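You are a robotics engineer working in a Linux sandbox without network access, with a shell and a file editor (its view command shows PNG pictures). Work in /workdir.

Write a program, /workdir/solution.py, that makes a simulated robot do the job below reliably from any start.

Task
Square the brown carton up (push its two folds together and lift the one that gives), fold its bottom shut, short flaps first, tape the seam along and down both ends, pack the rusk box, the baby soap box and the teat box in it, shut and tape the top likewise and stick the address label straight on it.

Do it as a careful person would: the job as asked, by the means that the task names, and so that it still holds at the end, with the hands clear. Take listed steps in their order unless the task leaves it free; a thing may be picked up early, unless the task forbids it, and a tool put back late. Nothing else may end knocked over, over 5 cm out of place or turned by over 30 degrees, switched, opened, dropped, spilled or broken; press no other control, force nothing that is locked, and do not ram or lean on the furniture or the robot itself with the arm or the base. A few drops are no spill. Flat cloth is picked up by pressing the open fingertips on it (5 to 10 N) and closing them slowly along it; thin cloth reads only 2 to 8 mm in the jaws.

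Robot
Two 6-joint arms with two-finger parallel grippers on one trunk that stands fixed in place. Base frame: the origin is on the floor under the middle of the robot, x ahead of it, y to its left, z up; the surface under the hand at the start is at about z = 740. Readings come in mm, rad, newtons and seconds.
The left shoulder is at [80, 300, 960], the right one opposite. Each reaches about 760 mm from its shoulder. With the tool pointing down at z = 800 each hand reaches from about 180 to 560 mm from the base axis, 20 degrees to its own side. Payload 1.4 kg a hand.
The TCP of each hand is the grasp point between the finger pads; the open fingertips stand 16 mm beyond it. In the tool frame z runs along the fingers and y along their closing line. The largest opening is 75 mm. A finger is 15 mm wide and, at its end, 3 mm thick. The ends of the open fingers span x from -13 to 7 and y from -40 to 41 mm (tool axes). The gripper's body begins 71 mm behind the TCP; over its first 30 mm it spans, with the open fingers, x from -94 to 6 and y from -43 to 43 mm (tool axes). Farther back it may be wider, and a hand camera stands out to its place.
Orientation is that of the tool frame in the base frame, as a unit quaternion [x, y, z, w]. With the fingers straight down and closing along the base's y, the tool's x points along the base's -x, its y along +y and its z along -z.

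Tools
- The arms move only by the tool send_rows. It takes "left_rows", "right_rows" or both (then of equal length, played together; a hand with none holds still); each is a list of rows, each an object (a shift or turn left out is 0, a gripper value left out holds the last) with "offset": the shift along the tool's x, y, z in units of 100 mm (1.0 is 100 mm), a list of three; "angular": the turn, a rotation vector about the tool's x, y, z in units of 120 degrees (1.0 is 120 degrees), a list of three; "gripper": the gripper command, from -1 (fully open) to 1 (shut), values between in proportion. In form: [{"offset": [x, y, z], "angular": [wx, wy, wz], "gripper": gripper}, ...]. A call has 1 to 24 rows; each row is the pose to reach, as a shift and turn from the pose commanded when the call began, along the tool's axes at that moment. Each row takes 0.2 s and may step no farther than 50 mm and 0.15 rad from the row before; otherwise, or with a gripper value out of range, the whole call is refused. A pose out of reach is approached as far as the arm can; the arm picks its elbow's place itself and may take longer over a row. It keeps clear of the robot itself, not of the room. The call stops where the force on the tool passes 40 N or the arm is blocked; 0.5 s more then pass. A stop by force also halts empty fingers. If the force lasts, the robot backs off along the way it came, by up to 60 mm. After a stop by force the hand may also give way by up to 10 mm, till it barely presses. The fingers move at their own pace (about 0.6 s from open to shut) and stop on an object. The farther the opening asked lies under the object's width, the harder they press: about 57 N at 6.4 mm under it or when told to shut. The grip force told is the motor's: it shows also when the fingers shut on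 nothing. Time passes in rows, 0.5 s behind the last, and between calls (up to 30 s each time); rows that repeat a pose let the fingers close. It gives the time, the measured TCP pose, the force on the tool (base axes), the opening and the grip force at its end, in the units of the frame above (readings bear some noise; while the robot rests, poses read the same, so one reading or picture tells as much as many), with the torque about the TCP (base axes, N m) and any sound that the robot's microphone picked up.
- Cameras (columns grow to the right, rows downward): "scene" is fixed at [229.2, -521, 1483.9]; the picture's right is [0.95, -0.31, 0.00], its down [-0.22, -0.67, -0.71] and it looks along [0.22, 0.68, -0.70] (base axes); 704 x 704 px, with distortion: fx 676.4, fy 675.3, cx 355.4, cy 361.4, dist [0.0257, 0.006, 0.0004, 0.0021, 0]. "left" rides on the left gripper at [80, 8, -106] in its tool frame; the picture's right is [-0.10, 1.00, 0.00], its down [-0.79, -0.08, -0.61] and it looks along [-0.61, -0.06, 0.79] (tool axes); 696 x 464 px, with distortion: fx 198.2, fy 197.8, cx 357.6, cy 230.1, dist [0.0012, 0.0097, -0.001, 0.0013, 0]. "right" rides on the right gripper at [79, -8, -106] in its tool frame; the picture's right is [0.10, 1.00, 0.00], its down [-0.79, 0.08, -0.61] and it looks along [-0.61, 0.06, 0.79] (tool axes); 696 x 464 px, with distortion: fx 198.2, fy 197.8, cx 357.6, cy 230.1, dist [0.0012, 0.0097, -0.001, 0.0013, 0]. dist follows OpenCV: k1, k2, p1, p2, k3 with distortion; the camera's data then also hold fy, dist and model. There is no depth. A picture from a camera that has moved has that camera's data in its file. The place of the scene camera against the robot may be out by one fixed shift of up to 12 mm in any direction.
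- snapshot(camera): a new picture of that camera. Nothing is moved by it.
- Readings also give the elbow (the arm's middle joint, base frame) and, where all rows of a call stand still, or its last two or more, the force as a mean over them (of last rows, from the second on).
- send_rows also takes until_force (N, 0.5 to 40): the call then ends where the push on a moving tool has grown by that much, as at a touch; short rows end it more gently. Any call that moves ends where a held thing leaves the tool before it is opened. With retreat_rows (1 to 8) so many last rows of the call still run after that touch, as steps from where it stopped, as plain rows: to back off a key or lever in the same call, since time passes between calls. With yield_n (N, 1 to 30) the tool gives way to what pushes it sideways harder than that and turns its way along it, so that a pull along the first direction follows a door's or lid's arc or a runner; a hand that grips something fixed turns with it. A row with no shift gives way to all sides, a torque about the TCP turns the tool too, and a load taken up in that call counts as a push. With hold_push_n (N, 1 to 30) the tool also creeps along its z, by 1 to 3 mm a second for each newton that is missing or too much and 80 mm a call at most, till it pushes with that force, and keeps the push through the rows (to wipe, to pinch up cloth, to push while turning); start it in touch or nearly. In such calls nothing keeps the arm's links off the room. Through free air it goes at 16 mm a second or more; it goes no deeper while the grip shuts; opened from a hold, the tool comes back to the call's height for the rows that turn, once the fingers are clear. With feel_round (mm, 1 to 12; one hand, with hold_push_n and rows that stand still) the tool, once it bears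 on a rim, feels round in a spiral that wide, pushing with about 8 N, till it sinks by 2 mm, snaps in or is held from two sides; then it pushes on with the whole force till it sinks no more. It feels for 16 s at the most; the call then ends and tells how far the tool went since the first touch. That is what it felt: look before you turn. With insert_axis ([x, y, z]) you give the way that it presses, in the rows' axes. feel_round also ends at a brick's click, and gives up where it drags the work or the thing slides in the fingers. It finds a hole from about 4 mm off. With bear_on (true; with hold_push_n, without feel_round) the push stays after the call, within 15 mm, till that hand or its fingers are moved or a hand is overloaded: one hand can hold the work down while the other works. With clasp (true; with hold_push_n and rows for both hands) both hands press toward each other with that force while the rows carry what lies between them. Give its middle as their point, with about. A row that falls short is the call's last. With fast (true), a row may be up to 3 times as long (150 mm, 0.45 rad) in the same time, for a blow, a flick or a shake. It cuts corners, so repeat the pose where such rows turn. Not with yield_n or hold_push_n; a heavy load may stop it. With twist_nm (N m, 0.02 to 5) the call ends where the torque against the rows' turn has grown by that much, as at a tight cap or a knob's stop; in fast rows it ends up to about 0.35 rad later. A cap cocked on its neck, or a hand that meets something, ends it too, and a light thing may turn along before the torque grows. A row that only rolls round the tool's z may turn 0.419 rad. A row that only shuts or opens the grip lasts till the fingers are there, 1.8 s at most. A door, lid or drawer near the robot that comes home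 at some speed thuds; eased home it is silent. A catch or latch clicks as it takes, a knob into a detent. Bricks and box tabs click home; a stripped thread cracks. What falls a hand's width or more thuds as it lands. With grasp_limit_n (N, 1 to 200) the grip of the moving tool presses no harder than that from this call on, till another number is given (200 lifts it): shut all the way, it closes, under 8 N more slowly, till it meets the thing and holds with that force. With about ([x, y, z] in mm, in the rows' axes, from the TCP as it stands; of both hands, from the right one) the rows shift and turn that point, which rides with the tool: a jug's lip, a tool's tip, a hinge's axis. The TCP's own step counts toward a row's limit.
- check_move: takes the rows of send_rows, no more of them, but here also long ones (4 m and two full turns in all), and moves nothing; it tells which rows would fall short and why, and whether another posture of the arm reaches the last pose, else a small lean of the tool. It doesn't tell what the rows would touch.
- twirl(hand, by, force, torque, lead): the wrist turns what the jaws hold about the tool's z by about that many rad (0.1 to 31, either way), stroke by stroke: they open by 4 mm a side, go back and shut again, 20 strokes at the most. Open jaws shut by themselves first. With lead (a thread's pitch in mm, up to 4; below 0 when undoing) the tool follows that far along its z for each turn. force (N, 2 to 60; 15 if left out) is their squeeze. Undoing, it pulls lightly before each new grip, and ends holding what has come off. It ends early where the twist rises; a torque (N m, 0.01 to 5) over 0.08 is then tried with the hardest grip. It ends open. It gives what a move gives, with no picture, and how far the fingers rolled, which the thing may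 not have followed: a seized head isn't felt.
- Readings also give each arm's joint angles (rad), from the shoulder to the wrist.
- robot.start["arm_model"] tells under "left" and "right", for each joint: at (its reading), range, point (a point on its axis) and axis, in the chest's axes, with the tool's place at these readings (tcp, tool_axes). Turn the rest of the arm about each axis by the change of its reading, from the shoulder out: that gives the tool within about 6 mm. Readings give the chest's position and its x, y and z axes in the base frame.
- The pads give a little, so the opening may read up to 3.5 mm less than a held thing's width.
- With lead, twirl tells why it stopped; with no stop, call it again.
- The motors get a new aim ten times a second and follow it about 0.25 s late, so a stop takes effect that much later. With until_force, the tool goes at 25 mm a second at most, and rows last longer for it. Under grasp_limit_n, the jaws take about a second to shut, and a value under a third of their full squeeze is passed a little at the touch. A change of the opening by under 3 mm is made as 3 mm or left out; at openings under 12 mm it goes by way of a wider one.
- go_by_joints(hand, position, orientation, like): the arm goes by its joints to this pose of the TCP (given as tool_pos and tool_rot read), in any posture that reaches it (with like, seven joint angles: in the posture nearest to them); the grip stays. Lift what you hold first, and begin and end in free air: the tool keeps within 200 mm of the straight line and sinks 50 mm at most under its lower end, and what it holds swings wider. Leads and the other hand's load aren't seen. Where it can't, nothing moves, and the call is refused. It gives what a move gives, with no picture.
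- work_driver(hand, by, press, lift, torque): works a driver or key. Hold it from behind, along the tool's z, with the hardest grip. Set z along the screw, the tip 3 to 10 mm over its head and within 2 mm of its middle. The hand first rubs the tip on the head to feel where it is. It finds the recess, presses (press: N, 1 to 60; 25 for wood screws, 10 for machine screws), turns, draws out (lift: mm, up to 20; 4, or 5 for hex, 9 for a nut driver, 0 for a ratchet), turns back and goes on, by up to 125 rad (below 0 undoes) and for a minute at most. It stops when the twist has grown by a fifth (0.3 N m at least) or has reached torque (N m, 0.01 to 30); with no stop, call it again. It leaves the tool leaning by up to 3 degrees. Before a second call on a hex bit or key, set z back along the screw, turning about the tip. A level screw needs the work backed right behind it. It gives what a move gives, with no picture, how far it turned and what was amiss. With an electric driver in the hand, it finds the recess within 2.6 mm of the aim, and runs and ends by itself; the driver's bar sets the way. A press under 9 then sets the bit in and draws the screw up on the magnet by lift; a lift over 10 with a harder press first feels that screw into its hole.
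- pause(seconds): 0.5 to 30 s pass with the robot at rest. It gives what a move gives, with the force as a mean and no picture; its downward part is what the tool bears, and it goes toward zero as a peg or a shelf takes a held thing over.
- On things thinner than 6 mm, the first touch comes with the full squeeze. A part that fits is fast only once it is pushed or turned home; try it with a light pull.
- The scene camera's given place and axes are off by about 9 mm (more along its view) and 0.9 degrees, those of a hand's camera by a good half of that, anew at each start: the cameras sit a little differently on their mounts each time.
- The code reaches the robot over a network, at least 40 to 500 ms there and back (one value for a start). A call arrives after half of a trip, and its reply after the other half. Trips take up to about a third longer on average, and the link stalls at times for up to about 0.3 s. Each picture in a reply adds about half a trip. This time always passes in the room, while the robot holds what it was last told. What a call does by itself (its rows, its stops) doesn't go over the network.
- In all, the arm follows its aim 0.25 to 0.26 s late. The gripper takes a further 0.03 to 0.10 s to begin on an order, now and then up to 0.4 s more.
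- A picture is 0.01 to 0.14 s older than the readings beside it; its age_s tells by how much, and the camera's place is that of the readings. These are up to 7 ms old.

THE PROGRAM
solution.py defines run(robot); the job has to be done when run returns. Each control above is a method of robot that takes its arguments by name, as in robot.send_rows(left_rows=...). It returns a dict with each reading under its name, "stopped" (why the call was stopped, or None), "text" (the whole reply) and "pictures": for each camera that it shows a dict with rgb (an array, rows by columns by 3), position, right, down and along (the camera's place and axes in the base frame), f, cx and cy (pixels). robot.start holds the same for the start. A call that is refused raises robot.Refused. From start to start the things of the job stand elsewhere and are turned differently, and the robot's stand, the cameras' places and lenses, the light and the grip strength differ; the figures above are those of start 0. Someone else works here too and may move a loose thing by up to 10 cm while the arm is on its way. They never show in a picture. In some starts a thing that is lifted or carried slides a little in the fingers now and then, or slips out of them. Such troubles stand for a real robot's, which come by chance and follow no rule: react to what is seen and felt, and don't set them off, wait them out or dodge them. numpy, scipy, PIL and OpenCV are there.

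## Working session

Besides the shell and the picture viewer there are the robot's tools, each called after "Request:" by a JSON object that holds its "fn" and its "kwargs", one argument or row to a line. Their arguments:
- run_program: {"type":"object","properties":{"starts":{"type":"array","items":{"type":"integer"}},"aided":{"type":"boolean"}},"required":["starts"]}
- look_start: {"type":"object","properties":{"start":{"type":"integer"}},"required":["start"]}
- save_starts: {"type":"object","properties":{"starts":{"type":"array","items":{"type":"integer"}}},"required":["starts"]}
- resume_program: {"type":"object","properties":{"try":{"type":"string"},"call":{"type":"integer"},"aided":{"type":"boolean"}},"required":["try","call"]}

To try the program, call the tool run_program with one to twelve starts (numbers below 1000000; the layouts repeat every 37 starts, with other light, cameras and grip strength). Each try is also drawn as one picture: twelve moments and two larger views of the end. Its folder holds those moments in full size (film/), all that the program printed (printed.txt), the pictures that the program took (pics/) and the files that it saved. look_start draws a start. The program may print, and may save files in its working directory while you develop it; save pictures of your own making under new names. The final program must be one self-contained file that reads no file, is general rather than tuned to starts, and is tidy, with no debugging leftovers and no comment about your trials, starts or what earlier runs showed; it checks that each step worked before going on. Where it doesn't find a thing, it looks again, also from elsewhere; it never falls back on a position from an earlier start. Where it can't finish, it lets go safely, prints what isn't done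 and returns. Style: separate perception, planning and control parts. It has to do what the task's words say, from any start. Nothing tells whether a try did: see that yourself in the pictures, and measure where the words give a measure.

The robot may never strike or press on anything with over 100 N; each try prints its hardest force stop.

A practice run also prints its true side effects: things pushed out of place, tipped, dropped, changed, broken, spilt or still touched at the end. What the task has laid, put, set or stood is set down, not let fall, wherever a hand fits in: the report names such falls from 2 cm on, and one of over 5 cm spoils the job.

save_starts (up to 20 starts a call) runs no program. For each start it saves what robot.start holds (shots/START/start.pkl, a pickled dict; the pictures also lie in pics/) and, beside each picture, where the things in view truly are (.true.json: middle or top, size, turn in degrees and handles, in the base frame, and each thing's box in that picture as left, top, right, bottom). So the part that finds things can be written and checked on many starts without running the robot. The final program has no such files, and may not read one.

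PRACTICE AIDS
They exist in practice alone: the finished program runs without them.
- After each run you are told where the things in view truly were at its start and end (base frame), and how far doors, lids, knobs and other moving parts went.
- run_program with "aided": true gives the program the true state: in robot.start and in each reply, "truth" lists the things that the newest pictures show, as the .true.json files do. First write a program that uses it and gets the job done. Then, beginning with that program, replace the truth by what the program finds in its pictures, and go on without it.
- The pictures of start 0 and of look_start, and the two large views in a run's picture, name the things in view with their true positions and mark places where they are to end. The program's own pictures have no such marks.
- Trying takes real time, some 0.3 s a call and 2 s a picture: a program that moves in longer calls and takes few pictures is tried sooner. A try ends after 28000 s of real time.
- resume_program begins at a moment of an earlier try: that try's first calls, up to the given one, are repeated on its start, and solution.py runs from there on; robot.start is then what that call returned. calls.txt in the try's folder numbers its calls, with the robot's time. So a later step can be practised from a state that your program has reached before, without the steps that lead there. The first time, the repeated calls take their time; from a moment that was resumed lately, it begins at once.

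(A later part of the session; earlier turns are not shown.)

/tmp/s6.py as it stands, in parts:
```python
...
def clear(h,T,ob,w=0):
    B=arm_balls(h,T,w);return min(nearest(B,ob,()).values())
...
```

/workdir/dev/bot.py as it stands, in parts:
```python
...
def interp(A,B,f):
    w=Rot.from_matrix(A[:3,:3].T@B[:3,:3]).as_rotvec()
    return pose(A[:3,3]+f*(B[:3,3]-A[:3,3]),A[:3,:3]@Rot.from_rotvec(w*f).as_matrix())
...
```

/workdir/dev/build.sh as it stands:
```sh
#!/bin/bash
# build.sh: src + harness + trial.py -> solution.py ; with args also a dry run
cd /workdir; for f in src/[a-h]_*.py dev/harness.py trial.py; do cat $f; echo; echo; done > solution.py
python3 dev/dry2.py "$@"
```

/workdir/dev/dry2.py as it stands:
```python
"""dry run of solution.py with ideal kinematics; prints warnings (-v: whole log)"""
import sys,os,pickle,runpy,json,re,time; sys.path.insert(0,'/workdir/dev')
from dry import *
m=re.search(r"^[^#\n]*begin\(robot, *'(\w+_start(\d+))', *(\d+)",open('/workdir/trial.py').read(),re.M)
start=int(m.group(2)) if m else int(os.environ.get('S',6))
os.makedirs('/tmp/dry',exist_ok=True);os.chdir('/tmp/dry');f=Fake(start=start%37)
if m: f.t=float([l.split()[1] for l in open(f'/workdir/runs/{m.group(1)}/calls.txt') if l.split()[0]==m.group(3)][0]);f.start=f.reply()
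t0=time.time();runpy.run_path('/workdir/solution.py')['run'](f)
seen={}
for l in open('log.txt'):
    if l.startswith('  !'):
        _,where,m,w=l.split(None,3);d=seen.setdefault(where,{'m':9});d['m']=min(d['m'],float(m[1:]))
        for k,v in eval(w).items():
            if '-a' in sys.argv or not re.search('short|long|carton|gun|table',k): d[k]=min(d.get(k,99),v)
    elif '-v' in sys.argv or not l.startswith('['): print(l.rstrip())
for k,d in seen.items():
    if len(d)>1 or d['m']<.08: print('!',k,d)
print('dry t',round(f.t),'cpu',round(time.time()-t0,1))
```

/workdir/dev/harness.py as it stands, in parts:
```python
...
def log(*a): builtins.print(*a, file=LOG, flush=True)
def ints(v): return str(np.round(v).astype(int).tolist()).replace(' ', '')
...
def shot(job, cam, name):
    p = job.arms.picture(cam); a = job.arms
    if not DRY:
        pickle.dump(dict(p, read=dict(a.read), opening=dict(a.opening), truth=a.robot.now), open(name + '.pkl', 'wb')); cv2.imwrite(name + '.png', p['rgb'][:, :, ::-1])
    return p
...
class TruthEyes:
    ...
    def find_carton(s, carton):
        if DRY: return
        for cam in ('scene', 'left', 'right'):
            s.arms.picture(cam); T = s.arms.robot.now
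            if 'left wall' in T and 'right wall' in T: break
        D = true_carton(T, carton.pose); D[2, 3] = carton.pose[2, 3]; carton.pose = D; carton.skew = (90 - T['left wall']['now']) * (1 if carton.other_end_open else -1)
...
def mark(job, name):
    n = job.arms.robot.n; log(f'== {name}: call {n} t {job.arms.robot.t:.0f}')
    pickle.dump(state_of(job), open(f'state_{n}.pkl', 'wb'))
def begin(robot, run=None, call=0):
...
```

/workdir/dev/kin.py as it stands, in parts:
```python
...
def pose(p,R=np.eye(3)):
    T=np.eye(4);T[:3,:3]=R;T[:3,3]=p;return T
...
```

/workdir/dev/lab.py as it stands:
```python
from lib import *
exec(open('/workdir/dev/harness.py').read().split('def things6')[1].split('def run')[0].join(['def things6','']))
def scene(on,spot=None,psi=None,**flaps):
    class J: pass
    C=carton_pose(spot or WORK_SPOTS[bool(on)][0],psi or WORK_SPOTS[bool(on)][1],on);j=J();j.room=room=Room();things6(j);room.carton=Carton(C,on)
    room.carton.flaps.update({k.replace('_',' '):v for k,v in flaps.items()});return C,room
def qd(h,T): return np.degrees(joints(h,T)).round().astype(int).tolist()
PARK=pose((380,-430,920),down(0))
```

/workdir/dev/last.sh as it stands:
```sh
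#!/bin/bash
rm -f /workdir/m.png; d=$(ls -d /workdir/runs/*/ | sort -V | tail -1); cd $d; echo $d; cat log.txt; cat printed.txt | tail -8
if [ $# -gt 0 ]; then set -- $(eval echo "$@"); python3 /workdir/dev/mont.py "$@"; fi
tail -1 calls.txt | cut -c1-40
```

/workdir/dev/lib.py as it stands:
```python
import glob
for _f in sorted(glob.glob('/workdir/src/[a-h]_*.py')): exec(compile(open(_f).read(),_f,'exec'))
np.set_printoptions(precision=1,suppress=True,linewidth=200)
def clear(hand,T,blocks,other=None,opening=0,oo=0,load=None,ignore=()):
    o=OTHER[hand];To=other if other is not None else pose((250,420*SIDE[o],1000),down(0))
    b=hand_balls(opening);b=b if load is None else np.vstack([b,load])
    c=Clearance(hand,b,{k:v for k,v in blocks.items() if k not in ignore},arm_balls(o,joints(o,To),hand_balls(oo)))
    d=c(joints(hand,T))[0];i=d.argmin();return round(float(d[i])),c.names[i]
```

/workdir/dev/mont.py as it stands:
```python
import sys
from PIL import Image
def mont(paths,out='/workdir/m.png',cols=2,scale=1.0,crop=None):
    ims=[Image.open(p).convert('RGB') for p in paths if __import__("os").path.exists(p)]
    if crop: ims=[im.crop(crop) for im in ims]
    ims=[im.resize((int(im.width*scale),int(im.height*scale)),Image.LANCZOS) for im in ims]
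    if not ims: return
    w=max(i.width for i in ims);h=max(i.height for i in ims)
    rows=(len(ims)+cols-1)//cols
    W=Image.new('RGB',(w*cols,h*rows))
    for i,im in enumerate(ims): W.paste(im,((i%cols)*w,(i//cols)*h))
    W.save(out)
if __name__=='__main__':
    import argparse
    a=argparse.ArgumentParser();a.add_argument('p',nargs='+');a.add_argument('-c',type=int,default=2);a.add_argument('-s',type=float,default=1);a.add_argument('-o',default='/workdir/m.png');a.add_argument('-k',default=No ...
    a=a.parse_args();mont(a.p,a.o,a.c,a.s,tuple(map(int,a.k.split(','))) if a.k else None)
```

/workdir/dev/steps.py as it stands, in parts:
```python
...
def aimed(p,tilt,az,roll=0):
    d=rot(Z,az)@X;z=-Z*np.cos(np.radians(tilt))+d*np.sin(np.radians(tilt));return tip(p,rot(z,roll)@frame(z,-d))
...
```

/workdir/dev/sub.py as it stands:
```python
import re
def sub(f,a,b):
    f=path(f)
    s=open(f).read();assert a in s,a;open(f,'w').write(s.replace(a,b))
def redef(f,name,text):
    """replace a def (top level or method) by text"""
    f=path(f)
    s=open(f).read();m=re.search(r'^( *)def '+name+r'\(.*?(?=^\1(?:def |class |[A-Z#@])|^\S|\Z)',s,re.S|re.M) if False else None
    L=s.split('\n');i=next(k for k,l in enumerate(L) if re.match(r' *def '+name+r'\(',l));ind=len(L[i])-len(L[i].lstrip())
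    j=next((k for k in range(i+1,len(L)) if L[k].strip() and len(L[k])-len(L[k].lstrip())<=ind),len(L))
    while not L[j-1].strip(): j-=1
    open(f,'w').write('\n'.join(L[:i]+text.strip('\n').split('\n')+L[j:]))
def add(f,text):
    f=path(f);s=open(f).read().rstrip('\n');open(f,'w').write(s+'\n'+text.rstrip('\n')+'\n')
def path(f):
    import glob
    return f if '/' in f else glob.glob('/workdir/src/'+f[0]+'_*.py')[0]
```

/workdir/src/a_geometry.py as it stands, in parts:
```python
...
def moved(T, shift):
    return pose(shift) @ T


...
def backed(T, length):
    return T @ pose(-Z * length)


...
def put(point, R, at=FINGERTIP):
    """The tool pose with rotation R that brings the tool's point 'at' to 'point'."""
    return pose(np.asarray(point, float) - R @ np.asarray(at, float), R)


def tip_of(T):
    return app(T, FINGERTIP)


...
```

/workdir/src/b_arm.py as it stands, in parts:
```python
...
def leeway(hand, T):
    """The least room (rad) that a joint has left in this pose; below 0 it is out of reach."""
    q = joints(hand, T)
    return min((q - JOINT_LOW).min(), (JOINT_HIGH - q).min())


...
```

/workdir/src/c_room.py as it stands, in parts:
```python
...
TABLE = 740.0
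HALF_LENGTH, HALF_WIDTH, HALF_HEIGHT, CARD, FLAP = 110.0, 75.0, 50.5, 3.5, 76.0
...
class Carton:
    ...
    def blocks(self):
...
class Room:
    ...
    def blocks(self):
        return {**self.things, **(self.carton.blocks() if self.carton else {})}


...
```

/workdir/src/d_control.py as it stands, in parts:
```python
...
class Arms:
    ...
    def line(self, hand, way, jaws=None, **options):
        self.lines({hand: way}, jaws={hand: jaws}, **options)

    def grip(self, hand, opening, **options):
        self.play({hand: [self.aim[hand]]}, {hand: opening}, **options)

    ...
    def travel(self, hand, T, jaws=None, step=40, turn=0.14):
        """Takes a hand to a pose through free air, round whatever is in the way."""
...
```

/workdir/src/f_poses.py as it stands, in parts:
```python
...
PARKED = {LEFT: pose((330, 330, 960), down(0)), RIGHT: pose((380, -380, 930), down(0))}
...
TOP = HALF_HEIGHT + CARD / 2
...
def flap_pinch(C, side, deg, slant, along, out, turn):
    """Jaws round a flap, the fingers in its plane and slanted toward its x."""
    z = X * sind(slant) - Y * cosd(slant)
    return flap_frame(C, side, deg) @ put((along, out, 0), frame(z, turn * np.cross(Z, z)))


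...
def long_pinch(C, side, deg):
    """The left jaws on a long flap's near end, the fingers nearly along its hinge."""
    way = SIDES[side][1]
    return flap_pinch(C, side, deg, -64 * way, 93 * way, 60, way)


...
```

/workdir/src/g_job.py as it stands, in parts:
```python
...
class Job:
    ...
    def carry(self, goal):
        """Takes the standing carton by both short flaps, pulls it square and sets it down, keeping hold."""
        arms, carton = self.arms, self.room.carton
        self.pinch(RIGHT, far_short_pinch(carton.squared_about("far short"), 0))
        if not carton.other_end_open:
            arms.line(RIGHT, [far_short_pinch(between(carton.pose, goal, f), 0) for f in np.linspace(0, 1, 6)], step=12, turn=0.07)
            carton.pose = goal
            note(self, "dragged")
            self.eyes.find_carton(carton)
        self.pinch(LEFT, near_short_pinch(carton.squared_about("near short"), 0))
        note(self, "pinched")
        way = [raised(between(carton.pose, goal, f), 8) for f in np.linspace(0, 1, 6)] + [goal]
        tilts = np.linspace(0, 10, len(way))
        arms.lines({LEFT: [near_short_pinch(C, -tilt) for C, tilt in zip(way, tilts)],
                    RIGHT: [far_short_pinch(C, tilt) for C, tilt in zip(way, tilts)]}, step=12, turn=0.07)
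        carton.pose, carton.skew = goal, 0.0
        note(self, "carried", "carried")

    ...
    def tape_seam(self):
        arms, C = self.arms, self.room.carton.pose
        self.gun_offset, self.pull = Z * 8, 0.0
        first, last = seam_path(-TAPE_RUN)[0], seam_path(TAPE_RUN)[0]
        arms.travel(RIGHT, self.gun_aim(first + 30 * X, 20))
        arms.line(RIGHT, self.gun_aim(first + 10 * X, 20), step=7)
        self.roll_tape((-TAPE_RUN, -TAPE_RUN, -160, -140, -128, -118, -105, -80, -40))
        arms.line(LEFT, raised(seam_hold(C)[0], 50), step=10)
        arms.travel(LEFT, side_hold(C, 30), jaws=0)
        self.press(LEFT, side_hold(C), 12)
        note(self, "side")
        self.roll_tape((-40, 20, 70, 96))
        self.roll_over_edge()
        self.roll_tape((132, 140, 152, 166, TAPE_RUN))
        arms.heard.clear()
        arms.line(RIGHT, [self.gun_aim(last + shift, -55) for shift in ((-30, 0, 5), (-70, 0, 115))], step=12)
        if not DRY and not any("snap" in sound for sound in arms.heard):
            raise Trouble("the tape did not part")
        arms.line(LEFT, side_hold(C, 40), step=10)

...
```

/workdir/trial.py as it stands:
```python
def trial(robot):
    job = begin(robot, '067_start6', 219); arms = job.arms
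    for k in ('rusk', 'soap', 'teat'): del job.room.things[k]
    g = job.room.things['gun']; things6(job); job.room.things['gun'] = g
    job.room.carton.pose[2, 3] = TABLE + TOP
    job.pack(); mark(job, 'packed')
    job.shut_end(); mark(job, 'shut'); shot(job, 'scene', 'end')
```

```bash
cd /workdir; python3 - <<'E'
import sys; sys.path.insert(0,'/workdir/dev')
from sub import *
sub('f','''    return flap_pinch(C, side, deg, -64 * way, 93 * way, 60, way)''','''    slant = np.interp(C[2, 3] - TABLE, (TOP, HALF_HEIGHT + FLAP), (50, 64))
    return flap_pinch(C, side, deg, -slant * way, 93 * way, 60, way)''')
sub('g','''        self.eyes.find_carton(carton)
        self.carry(''','''        self.eyes.find_carton(carton)
        self.arms.travel(LEFT, PARKED[LEFT])
        self.carry(''')
E
dev/build.sh -a
```

```text
== packed: call 252 t 515
== short: call 294 t 586
== long: call 321 t 644
== shut: call 355 t 720
! stow:897 {'m': 0.15, 'l:carton': -48, 'l:far short': 8}
! stow:898 {'m': 0.2, 'l:carton': -50, 'l:far short': 4}
! stow:900 {'m': 0.21, 'l:carton': -50, 'l:far short': 4}
! stow:902 {'m': 0.15, 'l:carton': -52, 'l:far short': 8, 'l:near long': 3, 'l:far long': 5}
! carry:646 {'m': 0.43, 'r:far short': -2}
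! carry:654 {'m': 0.2, 'l:near short': -2, 'r:far short': -2}
! fold_short_flaps:683 {'m': 0.42, 'l:near short': -2}
! push_flap:674 {'m': 0.42, 'l:near short': -2, 'r:far short': -2, 'l:carton': -44, 'l:far long': -2, 'r:carton': -4}
! fold_short_flaps:686 {'m': 0.56, 'l:carton': 3, 'l:near short': -2}
! fold_short_flaps:688 {'m': 0.91, 'l:carton': -43, 'l:near short': -1}
! fold_short_flaps:691 {'m': 0.93, 'r:far short': -2}
! roll_long_flap:696 {'m': 0.26, 'l:near long': -2, 'l:far long': -2, 'l:carton': 2, 'l:near short': 5}
! fold_long_flaps:716 {'m': 0.81, 'r:carton': 2, 'r:far short': 4}
! press:707 {'m': 0.61, 'r:carton': -13, 'r:far short': -2, 'r:far long': -2, 'l:near long': -2, 'l:far long': -2, 'l:carton': -20, 'l:near short': -2}
! leave_long_flap:702 {'m': 0.54, 'l:near long': -2, 'l:far long': -2}
! leave_long_flap:703 {'m': 0.45, 'l:near long': 5, 'l:far long': 5}
! fold_long_flaps:730 {'m': 0.54, 'r:carton': -7, 'r:far short': -2, 'r:far long': -2}
! take_gun:760 {'m': 0.39, 'r:table': 7, 'r:gun': -27}
! take_gun:761 {'m': 0.39, 'r:table': 7, 'r:gun': -26}
! tape_seam:815 {'m': 0.5, 'r:leaflet': 0}
! tape_seam:816 {'m': 0.57, 'r:leaflet': 4}
! roll_tape:792 {'m': 0.07, 'r:carton': -32, 'r:far short': -13, 'r:near long': -11, 'r:far long': -11, 'r:near short': -8, 'r:stand': 4}
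! tape_seam:818 {'m': 1.06, 'l:carton': -11, 'l:near short': -1, 'l:near long': 0, 'l:far long': 0}
! roll_over_edge:803 {'m': 0.34, 'r:carton': -4, 'r:near short': -2, 'r:near long': -5, 'r:far long': -6}
! tape_seam:826 {'m': 0.09, 'r:carton': 7, 'r:other arm': -10}
! tape_seam:829 {'m': 0.65, 'l:carton': -12, 'l:near short': 0, 'l:far long': -2, 'l:other arm': -13}
! lay_gun_down:768 {'m': 0.39, 'r:other arm': 3}
! lay_gun_down:769 {'m': 0.39, 'r:table': 2}
! lay_gun_down:770 {'m': 0.39, 'r:table': 2}
dry t 721 cpu 2.6
```

```bash
cd /workdir; grep -n -B1 -A1 'roll_long\|leave_long\|tape_seam' /tmp/dry/log.txt | cut -c1-150 | sed 's/^[0-9]*[:-]//' | grep -v '^--'; grep -A1 roll_tape /tmp/dry/log.txt | tail -12 | cut -c1-140
```

```text
== short: call 294 t 586
  ! roll_long_flap:696 m0.69 {'l:near long': -1, 'l:far long': -1}
[589] far long 58
  ! fold_long_flaps:716 m0.81 {'r:carton': 2, 'r:far short': 4}
  ! roll_long_flap:696 m0.54 {'l:near long': -2, 'l:far long': -2}
[594] far long 72
-
[599] pressed
  ! leave_long_flap:702 m0.54 {'l:near long': 2, 'l:far long': -2}
  ! leave_long_flap:703 m0.45 {'l:near long': 6, 'l:far long': 5}
[602] left it
-
[611] pinched w0.0 w0.0
  ! roll_long_flap:696 m0.86 {'l:near long': -1}
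[614] near long 30
  ! roll_long_flap:696 m0.26 {'l:carton': 2, 'l:near short': 5, 'l:near long': -1, 'l:far long': 4}
[617] near long 80
  ! roll_long_flap:696 m0.39 {'l:near long': -1}
[620] near long 40.0
  ! leave_long_flap:702 m0.83 {'l:near long': -2}
  ! leave_long_flap:703 m0.76 {'l:near long': 5}
[623] left it
-
  ! take_gun:761 m0.39 {'r:table': 7, 'r:gun': -26}
  ! tape_seam:815 m0.50 {'r:leaflet': 0}
  ! tape_seam:816 m0.57 {'r:leaflet': 4}
  ! roll_tape:792 m0.54 {'r:carton': -32}
-
[671] s-40 e0,0 p0.0 roller[45,-4,64] n9 [100,-314,-219] d[-27,-89,-46]
  ! tape_seam:818 m1.06 {'l:carton': -11, 'l:near short': -1, 'l:near long': 0, 'l:far long': 0}
  ! press:707 m0.66 {'l:carton': -12, 'l:near short': -2, 'l:far long': -1}
-
[704] s180 e0,0 p0.0 roller[-121,-10,30] n-64 [442,-312,-160] d[-27,-89,-46]
  ! tape_seam:826 m0.09 {'r:carton': 7, 'r:other arm': -10}
  ! tape_seam:829 m0.65 {'l:carton': -12, 'l:near short': 0, 'l:far long': -2, 'l:other arm': -13}
  ! lay_gun_down:768 m0.39 {'r:other arm': 3}
[684] s20 e0,0 p0.0 roller[-24,-12,57] n-11 [218,-311,-229] d[-27,-89,-46]
  ! roll_tape:792 m0.52 {'r:carton': -9, 'r:near short': -8, 'r:near long': -11, 'r:far long': -11}
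[689] s70 e0,0 p0.0 roller[-76,-13,54] n-34 [330,-312,-222] d[-27,-89,-46]
  ! roll_tape:792 m0.47 {'r:carton': -9, 'r:near short': -7, 'r:near long': -10, 'r:far long': -11}
[692] s96 e0,0 p0.0 roller[-103,-7,56] n-48 [389,-314,-212] d[-27,-89,-46]
--
  ! roll_tape:792 m0.18 {'r:carton': -2, 'r:near short': 1, 'r:near long': 1, 'r:far long': 0}
[700] s152 e0,0 p0.0 roller[-121,-10,58] n-64 [442,-312,-189] d[-27,-89,-46]
  ! roll_tape:792 m0.12 {'r:carton': -6, 'r:near short': -4, 'r:near long': -1, 'r:far long': -2}
[702] s166 e0,0 p0.0 roller[-121,-10,44] n-64 [442,-312,-175] d[-27,-89,-46]
  ! roll_tape:792 m0.07 {'r:stand': 4, 'r:carton': -6, 'r:near short': -3, 'r:near long': 2, 'r:far long': 1}
[704] s180 e0,0 p0.0 roller[-121,-10,30] n-64 [442,-312,-160] d[-27,-89,-46]
```

```bash
cd /workdir/dev; cat > /tmp/t1.py <<'E'
import sys; sys.path.insert(0,'/workdir/dev')
from lab import *
for sp,psi in (((465,-72),138),((480,-72),138)):
  C,room=scene(False,sp,psi)
  B={'nl':room.carton.blocks()['near long']}
  for sl in (64,60,55,50):
    for al,out in ((93,60),(96,54)):
        Ts=[flap_pinch(C,'far long',d,-sl,al,out,1) for d in (0,30,58,72)]
        print(sp,psi,sl,al,[round(float(leeway(LEFT,T)),2) for T in Ts],[clear(LEFT,T,B)[0] for T in Ts],min(clear(LEFT,T,room.things) for T in Ts+[backed(Ts[-1],40)]))
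E
python3 /tmp/t1.py
```

```text
(465, -72) 138 64 93 [0.69, 0.62, 0.43, 0.14] [121, 56, 13, 13] (8, 'stand')
(465, -72) 138 64 96 [0.67, 0.6, 0.4, 0.12] [121, 57, 17, 16] (7, 'stand')
(465, -72) 138 60 93 [0.77, 0.68, 0.56, 0.25] [121, 54, 6, 5] (11, 'stand')
(465, -72) 138 60 96 [0.74, 0.66, 0.53, 0.22] [120, 53, 10, 9] (10, 'stand')
(465, -72) 138 55 93 [0.86, 0.77, 0.73, 0.39] [121, 52, -1, 1] (16, 'stand')
(465, -72) 138 55 96 [0.84, 0.75, 0.7, 0.36] [120, 50, 5, 1] (15, 'stand')
(465, -72) 138 50 93 [0.96, 0.86, 0.69, 0.54] [120, 49, -1, 2] (20, 'stand')
(465, -72) 138 50 96 [0.94, 0.84, 0.7, 0.52] [120, 49, 4, 0] (19, 'stand')
(480, -72) 138 64 93 [0.75, 0.66, 0.44, 0.16] [121, 56, 13, 13] (14, 'stand')
(480, -72) 138 64 96 [0.73, 0.64, 0.42, 0.14] [121, 57, 17, 16] (12, 'stand')
(480, -72) 138 60 93 [0.82, 0.72, 0.57, 0.26] [121, 54, 6, 5] (19, 'stand')
(480, -72) 138 60 96 [0.8, 0.7, 0.54, 0.24] [120, 53, 10, 9] (18, 'stand')
(480, -72) 138 55 93 [0.92, 0.81, 0.73, 0.4] [121, 52, -1, 1] (23, 'stand')
(480, -72) 138 55 96 [0.89, 0.79, 0.7, 0.37] [120, 50, 5, 1] (22, 'stand')
(480, -72) 138 50 93 [1.02, 0.91, 0.72, 0.55] [120, 49, -1, 2] (28, 'stand')
(480, -72) 138 50 96 [1.0, 0.88, 0.73, 0.52] [120, 49, 4, 0] (27, 'stand')
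```

```bash
cd /workdir; python3 - <<'E'
import sys; sys.path.insert(0,'/workdir/dev')
from sub import *
sub('f','''(TOP, HALF_HEIGHT + FLAP), (50, 64))''','''(TOP, HALF_HEIGHT + FLAP), (57 + 5 * way, 64))''')
sub('g','((-30, 0, 5), (-70, 0, 115))','((-22, -5, 15), (-45, -55, 110))')
E
dev/build.sh
```

```text
== packed: call 252 t 515
== short: call 294 t 586
== long: call 322 t 645
== shut: call 356 t 722
! leave_long_flap:703 {'m': 0.16, 'l:stand': -5}
! tape_seam:815 {'m': 0.5, 'r:leaflet': 0}
! tape_seam:816 {'m': 0.57, 'r:leaflet': 4}
! roll_tape:792 {'m': 0.07, 'r:stand': 4}
dry t 722 cpu 2.5
```

Request:
{"fn": "resume_program", "kwargs": {
  "try": "067_start6",
  "call": 219,
  "aided": true
}}

```text
start 6: the program ran to its end; ended at 752 s after 146 calls; force stops 0; side effects: none; picture: runs/069_start6/film.png
truly, at the start (base frame, mm): brown carton middle [386.0, -45.0, 742.0], turned -90.0 degrees; rusk box middle [286.0, 178.0, 760.0], turned -86.0 degrees; brown carton inside top [341.0, -45.0, 818.0], turned -90.0 degrees; baby soap box middle [391.0, 177.0, 756.0], turned -88.0 degrees; teat box middle [388.0, 361.0, 760.0], turned -171.0 degrees; address label middle [520.0, 190.0, 815.0], turned -90.0 degrees; brown carton left bottom flap middle [301.0, -10.0, 748.0], turned to 0.0 degrees (shut 90.0, open 0.0); brown carton front bottom flap middle [297.0, -45.0, 742.0], turned to 0.0 degrees (shut 90.0, open 0.0); brown carton left wall middle [386.0, -10.0, 748.0], turned to 2.0 degrees (shut 90.0, open 0.0); brown carton back bottom flap middle [297.0, -195.0, 751.0], turned to 0.0 degrees (shut 90.0, open 0.0); brown carton back wall middle [386.0, -195.0, 751.0], turned to 178.0 degrees (shut 90.0, open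 0.0); brown carton left top flap middle [471.0, -10.0, 748.0], turned to 0.0 degrees (shut 90.0, open 0.0); brown carton right bottom flap middle [301.0, -230.0, 744.0], turned to -0.0 degrees (shut 90.0, open 0.0); brown carton front top flap middle [475.0, -45.0, 742.0], turned to 0.0 degrees (shut 90.0, open 0.0); brown carton right wall middle [386.0, -230.0, 744.0], turned to 2.0 degrees (shut 90.0, open 0.0); label feeder middle [546.0, 190.0, 777.0], turned -90.0 degrees
truly, at the end (base frame, mm): brown carton middle [416.0, -129.0, 792.0], turned 137.0 degrees; teat box middle [515.0, -73.0, 767.0], turned 135.0 degrees; address label middle [520.0, 190.0, 815.0], turned -90.0 degrees; brown carton right top flap middle [414.0, -23.0, 839.0], turned to 89.9 degrees (shut 90.0, open 0.0); blue tape gun middle [397.0, -439.0, 769.0], turned -96.0 degrees; brown carton back top flap middle [494.0, -44.0, 843.0], turned to 90.2 degrees (shut 90.0, open 0.0); brown carton right wall middle [386.0, 3.0, 792.0], turned to 90.2 degrees (shut 90.0, open 0.0); brown carton back wall middle [520.0, -16.0, 792.0], turned to 89.8 degrees (shut 90.0, open 0.0); brown carton front top flap middle [441.0, -101.0, 843.0], turned to 90.2 degrees (shut 90.0, open 0.0); brown carton left top flap middle [522.0, -122.0, 839.0], turned to 89.9 degrees (shut 90.0, open 0.0); brown carton front bottom flap middle [441.0, -101.0, 742.0], turned to 90.0 degrees (shut 90.0, open 0.0); label feeder middle [546.0, 190.0, 777.0], turned -90.0 degrees; brown carton left wall middle [550.0, -148.0, 792.0], turned to 90.2 degrees (shut 90.0, open 0.0); carton leaflet middle [736.0, -66.0, 873.0], turned -88.0 degrees
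truly, parts that move: brown carton left bottom flap turns from 90 (shut) to 0 (open) degrees: 0 at the start, 0 to 89.8 on the way, 89.7 at the end; brown carton front bottom flap turns from 90 (shut) to 0 (open) degrees: 0 at the start, 0 to 90.1 on the way, 90 at the end; brown carton left wall turns from 90 (shut) to 0 (open) degrees: 2 at the start, 2 to 90.3 on the way, 90.2 at the end; brown carton back bottom flap turns from 90 (shut) to 0 (open) degrees: 0 at the start, 0 to 89.9 on the way, 89.9 at the end; brown carton back wall turns from 90 (shut) to 0 (open) degrees: 178 at the start, 89.7 to 178 on the way, 89.8 at the end; brown carton left top flap turns from 90 (shut) to 0 (open) degrees: 0 at the start, -2.2 to 97.2 on the way, 89.9 at the end; brown carton right bottom flap turns from 90 (shut) to 0 (open) degrees: -0 at the start, -0 to 89.8 on the way, 89.7 at the end; brown carton front top flap turns from 90 (shut) to 0 (open) degrees: 0 at the start, -2.1 to 90.3 on the way, 90.2 at the end
```

```bash
cd /workdir; dev/last.sh rusk.png teat.png packed.png end.png -c 2 -s 1 | cut -c1-170
```

```text
/workdir/runs/069_start6/
[456] pinched rusk box w54.2 w0.0 lb=90 lw=90 rb=90 d[0,0,0] 0.0deg t90
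[466] down bb=90 fb=90 lb=90 lw=90 rb=90 d[0,0,0] 0.0deg t90
[484] pinched teat box w47.3 w0.0 bb=90 fb=90 d[0,0,0] 0.0deg t90
[494] down Le[8,-7,5]F[-3,2,-8] bb=90 fb=90 lb=90 lw=90 rb=90 d[1,-1,2] 0.0deg t89
[513] pinched baby soap box w55.1 w0.0 bb=90 lb=90 lw=90 rb=90 d[1,0,0] 0.0deg t90
[522] down Le[0,-1,3]F[0,0,-3] bb=90 fb=90 lb=90 lw=90 rb=90 d[0,0,0] 0.0deg t90
[529] packed bb=90 fb=90 lw=90 d[0,0,0] 0.0deg t90
== packed: call 258 t 529
[545] dragged Re[-3,6,1]F[1,-2,0] bb=90 fb=90 lb=90 lw=90 rb=90 d[-11,7,0] -0.0deg t90
[553] pinched Re[-2,6,1]F[1,-2,0] w2.6 w2.6 fb=90 lb=90 lw=90 d[0,1,0] 0.0deg t90
[556] carried Le[-3,1,0]F[1,0,-2] Re[-5,2,1]F[3,0,-3] fb=90 lt=8 lw=90 rt=-8 d[-6,0,1] -0.0deg t90
[561] near short 16 miss 4 Le[-14,13,-4]F[4,-3,-3] Re[4,-2,3]F[0,1,-2] fb=90 lt=8 lw=90 rt=11 d[-5,1,1] -0.0deg t90
[563] near short 32 miss 1 Le[-14,13,-6]F[4,-3,-3] Re[6,-2,4]F[-1,1,-2] fb=90 lt=9 lw=90 rt=31 d[-4,1,1] -0.0deg t90
[564] near short 48 miss 2 Le[-10,8,-5]F[3,-2,-2] Re[5,-1,3]F[0,1,-2] fb=90 lt=9 lw=90 rt=50 d[-3,2,1] -0.0deg t90
[566] near short 64 miss 3 Le[-8,5,-2]F[4,-3,-5] Re[3,0,2]F[0,0,-2] fb=90 lt=9 lw=90 rt=66 d[-3,2,1] -0.0deg t90
[569] near short 80 miss 3 Le[-4,1,1]F[3,-1,-4] fb=90 lt=9 lw=90 rt=84 d[-3,2,1] -0.0deg t90
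[576] near short 100 miss 3 Le[11,-14,6]F[-2,3,0] Re[-4,2,0]F[2,-1,-2] fb=90 lt=9 lw=90 rt=102 d[-3,2,0] -0.0deg t90
[579] near short 130 miss 8 Le[7,-7,5]F[-1,0,-3] Re[-9,5,-2]F[3,-2,-1] fb=90 lt=9 lw=90 rt=137 d[-3,2,0] -0.0deg t90
[581] near short 163 miss 3 Le[11,-9,3]F[-2,1,-1] Re[-13,8,-4]F[4,-2,-2] fb=90 lt=9 lw=90 rt=163 d[-3,2,1] -0.0deg t90
[593] pinched Re[-10,7,-3]F[3,-2,-2] w2.6 w2.6 fb=90 lt=9 lw=90 rt=89 d[1,3,1] -0.0deg t90
[598] far short 20 miss 4 Le[-3,2,-7]F[-1,1,3] Re[17,-9,5]F[-5,4,1] fb=90 lt=12 lw=90 rt=89 d[1,3,0] -0.0deg t90
[600] far short 36 miss 1 Le[-3,2,-7]F[-1,1,3] Re[20,-10,5]F[-4,4,-1] fb=90 lt=33 lw=90 rt=89 d[0,4,1] -0.0deg t90
[602] far short 54 miss 1 Le[-3,1,-5]F[-2,2,3] Re[19,-8,6]F[-4,4,-3] fb=90 lt=53 lw=90 rt=89 d[0,4,1] -0.0deg t90
[603] far short 72 miss 1 Re[18,-6,6]F[-3,4,-3] fb=90 lt=74 lw=90 rt=89 d[0,4,0] -0.0deg t90
[605] far short 90 miss 1 Re[15,-3,6]F[-2,3,-4] fb=90 lt=96 lw=90 rt=89 d[0,4,1] -0.0deg t90
== short: call 300 t 605
[609] far long 58 Re[12,-1,5]F[-1,2,-3] bt=58 fb=90 lt=97 lw=90 rt=89 d[-1,1,1] 1.0deg t90
[614] far long 72 bt=72 fb=90 lt=89 lw=90 rt=89 d[0,-1,1] -0.0deg t90
[620] pressed Re[4,3,12]F[3,1,-12] bt=73 fb=90 lt=89 lw=90 rt=89 d[0,-1,1] -0.0deg t90
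[623] left it Re[3,3,8]F[2,1,-8] bt=78 fb=90 lt=89 lw=90 rt=89 d[0,-1,1] -0.0deg t90
[635] pinched Le[-3,-2,0]F[2,-1,-1] Re[10,6,15]F[2,1,-13] w2.6 w0.0 bt=90 fb=90 lt=90 lw=90 rt=90 d[0,0,0] -0.0deg t90
[637] near long 30 Le[-4,-2,3]F[3,-4,-4] Re[10,7,15]F[2,1,-13] bt=90 fb=90 ft=28 lt=90 lw=90 rt=90 d[0,0,0] -0.0deg t90
[641] near long 80 Le[-7,0,3]F[3,-3,-2] Re[10,7,15]F[2,1,-13] bt=90 fb=90 ft=79 lt=90 lw=90 rt=90 d[1,-1,0] -0.0deg t90
[644] near long 40.0 Le[-5,-3,3]F[2,0,-1] Re[10,7,15]F[2,1,-13] bt=90 fb=90 ft=40 lt=90 lw=90 rt=90 d[1,-1,0] -0.0deg t90
[647] left it Re[10,7,15]F[2,1,-13] bt=90 fb=90 ft=40 lt=90 lw=90 rt=90 d[1,-1,0] -0.0deg t90
[660] above Re[1,4,-1]F[0,-1,-1] bt=52 fb=90 ft=40 lt=87 lw=90 rt=89 d[1,-1,0] -0.0deg t90
[663] landing 40.0 Le[0,-3,4]F[2,-1,-3] Re[1,4,-1]F[0,-1,-1] bt=52 ft=44 lt=87 lw=90 rt=89 d[0,0,0] 0.0deg t90
[665] landing 50 Le[10,-12,11]F[0,1,-6] Re[1,4,-1]F[0,-1,-1] bt=57 ft=58 lt=88 lw=90 rt=89 d[0,1,0] 0.0deg t90
[666] landing 62 Le[12,-13,14]F[0,0,-8] Re[1,4,-1]F[0,-1,-1] bt=70 ft=69 lt=88 lw=90 rt=89 d[-1,3,0] -1.0deg t90
[668] landing 75 Le[14,-14,15]F[0,0,-8] Re[1,4,-1]F[0,-1,-1] bt=83 ft=84 lt=89 lw=90 rt=89 d[-1,3,0] -1.0deg t90
[669] landing 90 Le[15,-15,22]F[3,-3,-18] Re[1,4,-1]F[0,-1,-1] bt=89 ft=90 lt=90 lw=90 rt=90 d[-1,3,0] -1.0deg t90
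[669] held Le[15,-15,22]F[3,-3,-18] Re[1,4,-1]F[0,-1,-1] bt=89 ft=90 lt=90 lw=90 rt=90 d[-1,3,0] -1.0deg t90
== long: call 329 t 669
[687] s-180 e-3,1 p0.4 roller[126,0,9] n20 [4,5,-10] d[-1,3,0] rip
[689] s-160 e-5,0 p0.9 roller[126,0,28] n20 [4,5,-11] d[-1,3,0] rip
[690] s-140 e-4,0 p1.4 roller[126,1,49] n19 [3,5,-10] d[-1,3,0] rip
[692] s-128 e4,-5 p0.9 roller[119,1,66] n21 [3,6,-10] d[-1,3,0]
[694] s-118 e2,-2 p0.6 roller[116,1,70] n17 [2,5,-10] d[-1,3,0]
[695] s-105 e-8,-1 p1.6 roller[114,2,71] n10 [3,5,-11] d[-1,3,0] rip
[698] s-80 e13,-1 p0.0 roller[68,-3,70] n11 [2,4,-10] d[-1,3,0] rip
[700] s-40 e-2,-0 p0.3 roller[43,2,71] n10 [2,5,-10] d[-1,3,0] rip
[708] side Le[0,-15,29]F[1,-5,-17] Re[1,1,8]F[-2,-2,-2] bt=90 ft=90 lt=90 lw=90 rt=90 d[-1,3,0] -1.0deg t90
[714] s20 e-3,5 p0.7 roller[-16,4,75] n-13 [5,3,-12] d[-1,3,0] rip, rip, rip
[718] s70 e-0,2 p0.7 roller[-69,2,76] n-36 [8,2,-11] d[-1,3,0] rip, rip, rip
[722] s96 e-0,-1 p0.7 roller[-95,-2,75] n-51 [9,2,-11] d[-1,3,0] rip
[723] edge 106 roller[-105,-1,75] n-56 [10,2,-11] d[-1,3,0] rip
[725] edge 113 roller[-112,0,75] n-57 [10,3,-11] d[-1,3,0]
[726] edge 120 roller[-122,0,74] n-59 [10,3,-11] d[-1,3,0]
[727] edge 127 roller[-138,-4,53] n-56 [10,2,-13] d[-1,4,0]
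[729] s140 e6,-5 p0.0 roller[-134,-6,49] n-60 [6,2,-11] d[-1,4,0]
[730] s152 e3,-2 p-0.3 roller[-133,-3,41] n-60 [6,3,-11] d[0,3,0] rip
[732] s166 e1,-3 p-0.4 roller[-131,-3,28] n-60 [6,3,-12] d[2,3,0]
[733] s180 e2,-1 p-0.7 roller[-131,-3,13] n-60 [6,3,-11] d[2,3,0] rip
== shut: call 364 t 752
365 751.9 s snapshot
```

View /workdir/m.png

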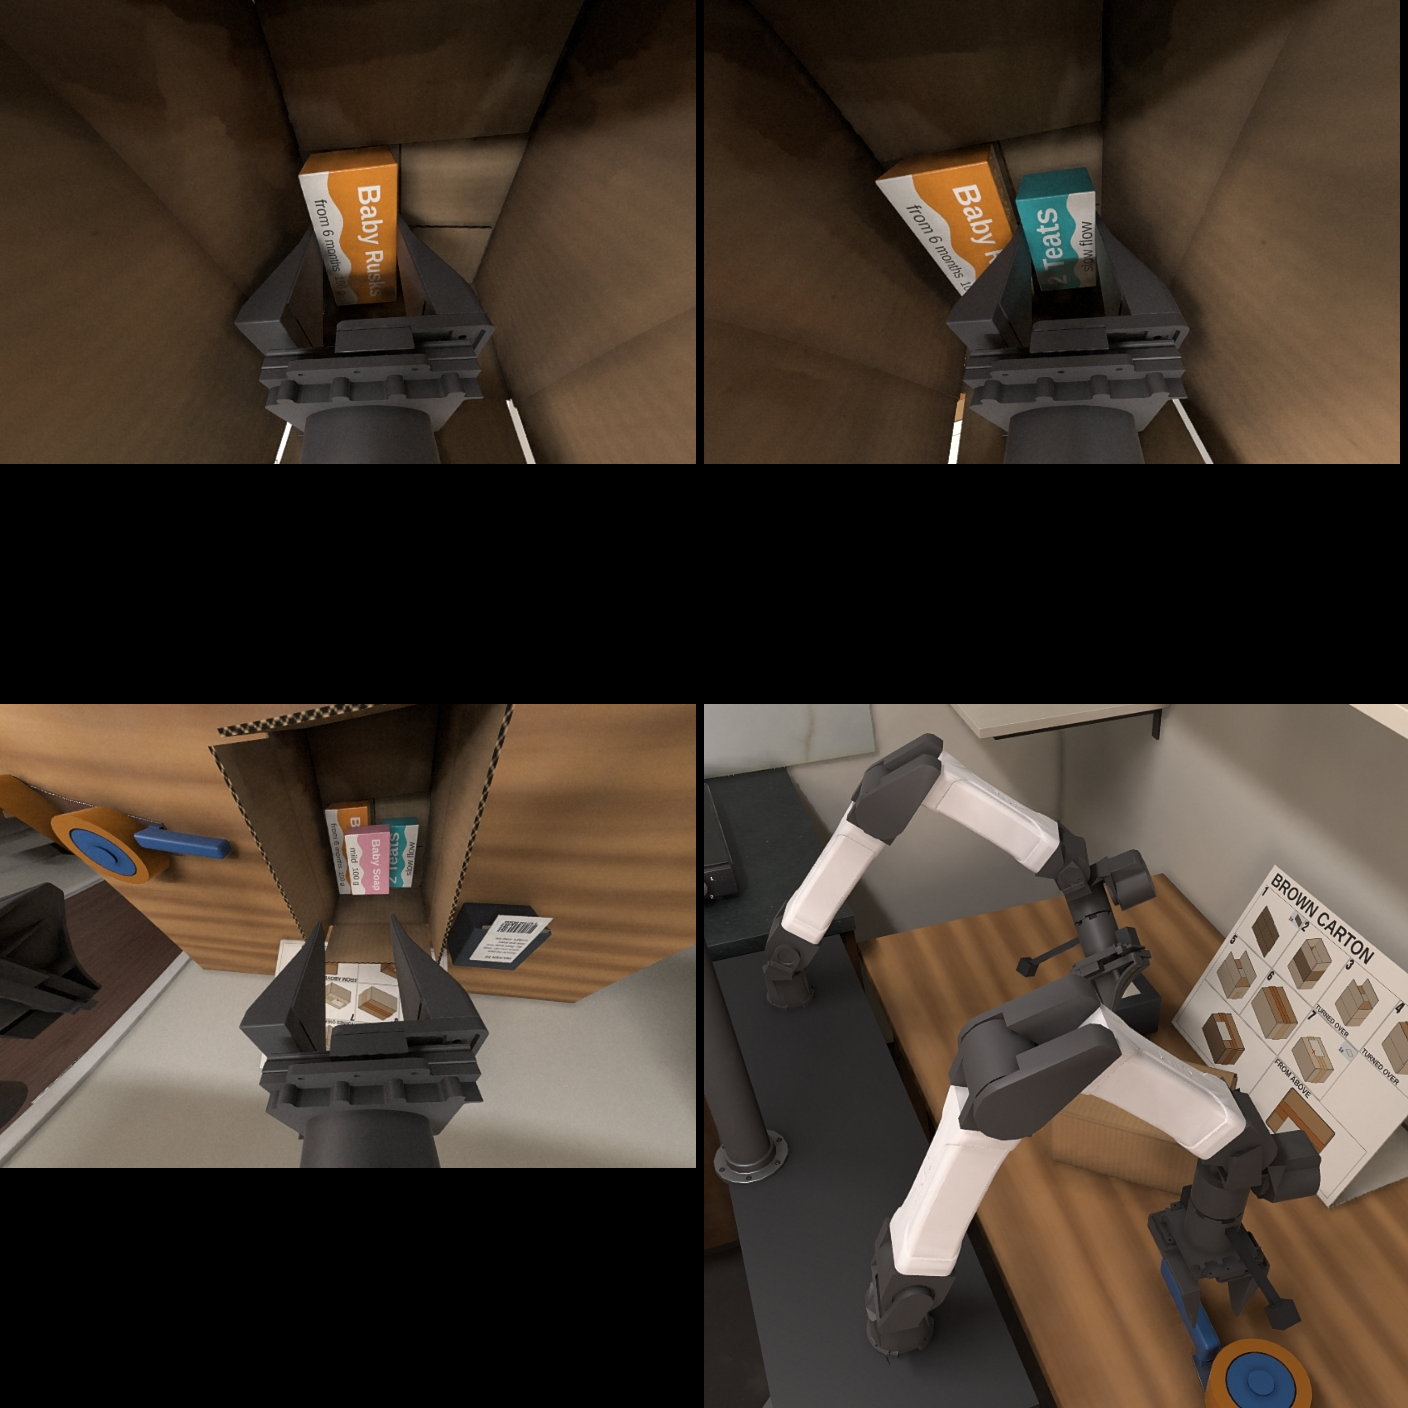

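```bash
cd /workdir; python3 - <<'E'
import cv2,numpy as np
im=cv2.imread('shots/33/pics/000_scene.png')
cv2.imwrite('m.png',cv2.resize(im[0:290,30:430],None,fx=3,fy=3,interpolation=cv2.INTER_CUBIC))
E
```

```text
(no output)
```

View /workdir/m.png

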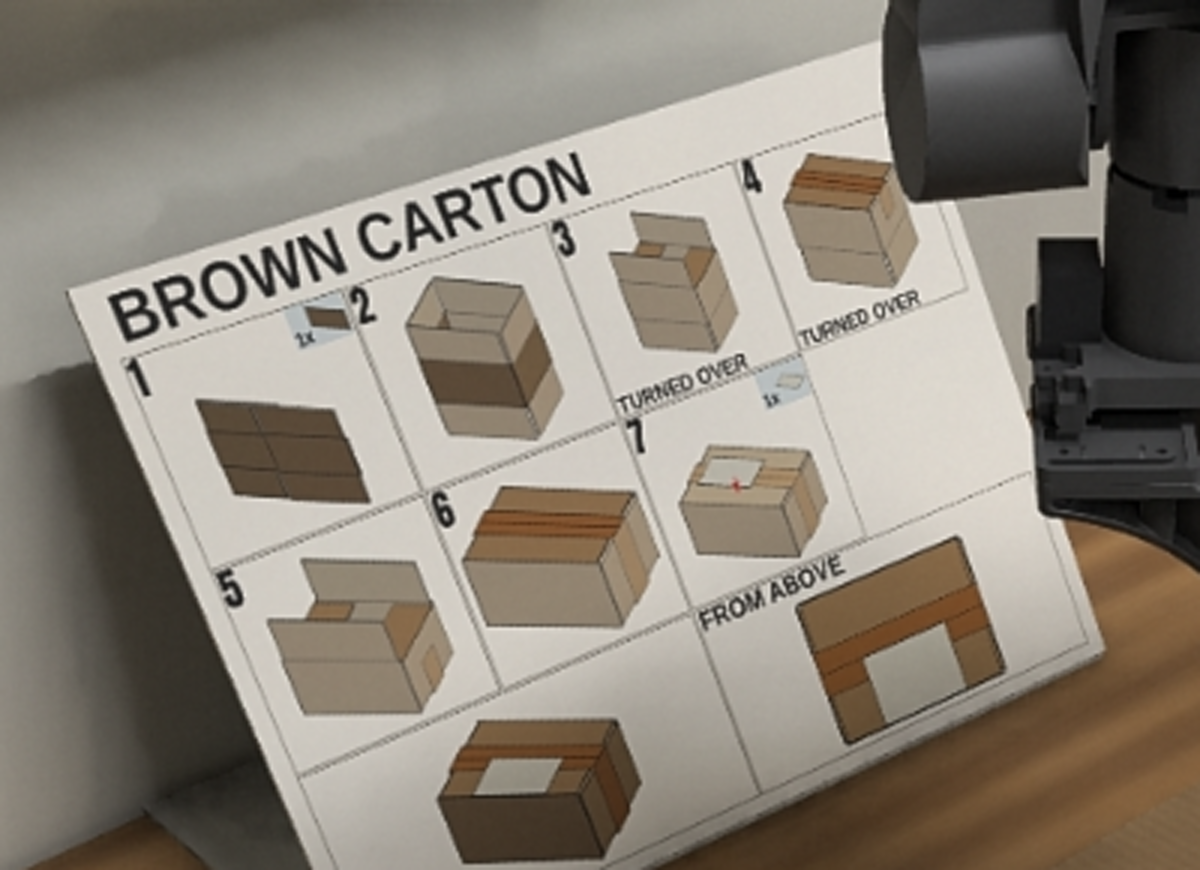

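```bash
cd /workdir/dev; cat > /tmp/t1.py <<'E'
import sys; sys.path.insert(0,'/workdir/dev')
from lab import *
C,room=scene(False,near_short=90,far_short=90,near_long=90,far_long=90)
B={k:v for k,v in room.blocks().items() if k in ('table','stand','carton')}
for x,y in ((520,190),(520,290),(620,190),(620,240)):
  for tilt in (80,70,60,50):
    out=[]
    for roll in (90,-90):
        T=put((x-41,y,815),aimed(tilt,0,roll));Tb=moved(T,-X*45)
        out+=[round(float(leeway(LEFT,T)),2),round(float(leeway(LEFT,Tb)),2),clear(LEFT,Tb,B)]
    print(x,y,tilt,qd(LEFT,Tb),out)
for tilt in (70,60,50):
  for roll in (90,-90):
    T=C@put((-41,-30,TOP+6),aimed(tilt,0,roll));print(tilt,roll,qd(LEFT,T),round(float(leeway(LEFT,T)),2),clear(LEFT,T,B))
E
python3 /tmp/t1.py
```

```text
520 190 80 [19, 63, 160, -122, 108, 93] [-0.16, -0.31, (-10, 'stand'), -0.36, -0.6, (-22, 'stand')]
520 190 70 [18, 44, 163, -97, 107, 96] [0.24, 0.13, (23, 'stand'), 0.04, -0.15, (13, 'stand')]
520 190 60 [17, 27, 162, -67, 105, 99] [0.56, 0.41, (67, 'stand'), 0.36, 0.23, (57, 'stand')]
520 190 50 [16, 16, 156, -40, 102, 100] [0.67, 0.51, (72, 'carton'), 0.34, 0.31, (74, 'table')]
520 290 80 [-10, 65, 161, -126, 80, 88] [-0.38, -0.62, (-24, 'stand'), -0.4, -0.66, (-25, 'stand')]
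520 290 70 [-10, 46, 165, -100, 81, 87] [0.03, -0.18, (12, 'stand'), 0.01, -0.21, (10, 'stand')]
520 290 60 [-9, 27, 163, -70, 82, 86] [0.4, 0.22, (56, 'stand'), 0.38, 0.2, (55, 'stand')]
520 290 50 [-8, 15, 157, -42, 84, 85] [0.51, 0.32, (74, 'table'), 0.49, 0.31, (74, 'table')]
620 190 80 [13, 55, 140, -95, 102, 92] [0.16, 0.02, (34, 'carton'), 0.04, -0.12, (30, 'carton')]
620 190 70 [12, 43, 141, -74, 102, 94] [0.5, 0.38, (34, 'carton'), 0.38, 0.24, (30, 'carton')]
620 190 60 [12, 34, 138, -52, 100, 96] [0.7, 0.73, (34, 'carton'), 0.4, 0.38, (38, 'carton')]
620 190 50 [11, 29, 132, -30, 99, 97] [0.74, 0.78, (34, 'carton'), 0.38, 0.36, (50, 'carton')]
620 240 80 [3, 55, 142, -97, 93, 91] [0.08, -0.07, (41, 'table'), 0.02, -0.16, (41, 'table')]
620 240 70 [3, 43, 143, -76, 93, 91] [0.42, 0.29, (58, 'table'), 0.36, 0.21, (58, 'table')]
620 240 60 [3, 34, 140, -54, 93, 91] [0.63, 0.65, (74, 'table'), 0.47, 0.46, (74, 'table')]
620 240 50 [3, 28, 134, -32, 92, 92] [0.66, 0.69, (74, 'table'), 0.46, 0.46, (74, 'table')]
70 90 [55, 37, 134, -60, 102, -85] 0.48 (7, 'carton')
70 -90 [41, 36, 136, -62, 89, 90] 0.45 (7, 'carton')
60 90 [55, 30, 129, -39, 101, -84] 0.6 (7, 'carton')
60 -90 [41, 29, 131, -41, 89, 89] 0.5 (7, 'carton')
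50 90 [54, 28, 121, -18, 99, -82] 0.63 (7, 'carton')
50 -90 [41, 26, 123, -20, 89, 89] 0.5 (7, 'carton')
```

```bash
cd /workdir; cat > trial.py <<'E'
def lab(job, tag, *cams):
    for c in cams: shot(job, c, tag + '_' + c)
    a = job.arms; t = a.robot.now.get('address label')
    log(f'[{a.robot.t:.0f}] {a.robot.n}', tag, 'tip', ints(tip_of(a.read[LEFT])), f'w{a.opening[LEFT]:.1f}', t and {k: v for k, v in t.items() if k not in ('name', 'box', 'size')}, *a.heard); a.heard.clear()
def trial(robot):
    job = begin(robot, '069_start6', 364); arms = job.arms
    C = job.room.carton.pose
    arms.travel(RIGHT, pose((430, -60, 960), aimed(35, 50)), jaws=75); shot(job, 'right', 'top')
    L = pose((520, 190, 815))
    T = L @ put((-41, 0, 0), aimed(60, 0, 90))
    arms.travel(LEFT, moved(T, -X * 40), jaws=36); lab(job, 'before', 'left', 'right')
    arms.line(LEFT, T, step=8)
    arms.grip(LEFT, 0); lab(job, 'shut', 'left')
    arms.line(LEFT, moved(T, (-30, 0, 5)), step=6); lab(job, 'a', 'right')
    arms.line(LEFT, moved(T, (-60, 0, 40)), step=8); lab(job, 'b', 'right')
    arms.line(LEFT, moved(T, (-70, 0, 130)), step=12); lab(job, 'c', 'right', 'left', 'scene')
    mark(job, 'held')
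E
dev/build.sh
```

```text
== held: call 381 t 774
! trial:1059 {'m': 0.45, 'l:label': 0}
dry t 774 cpu 0.5
```

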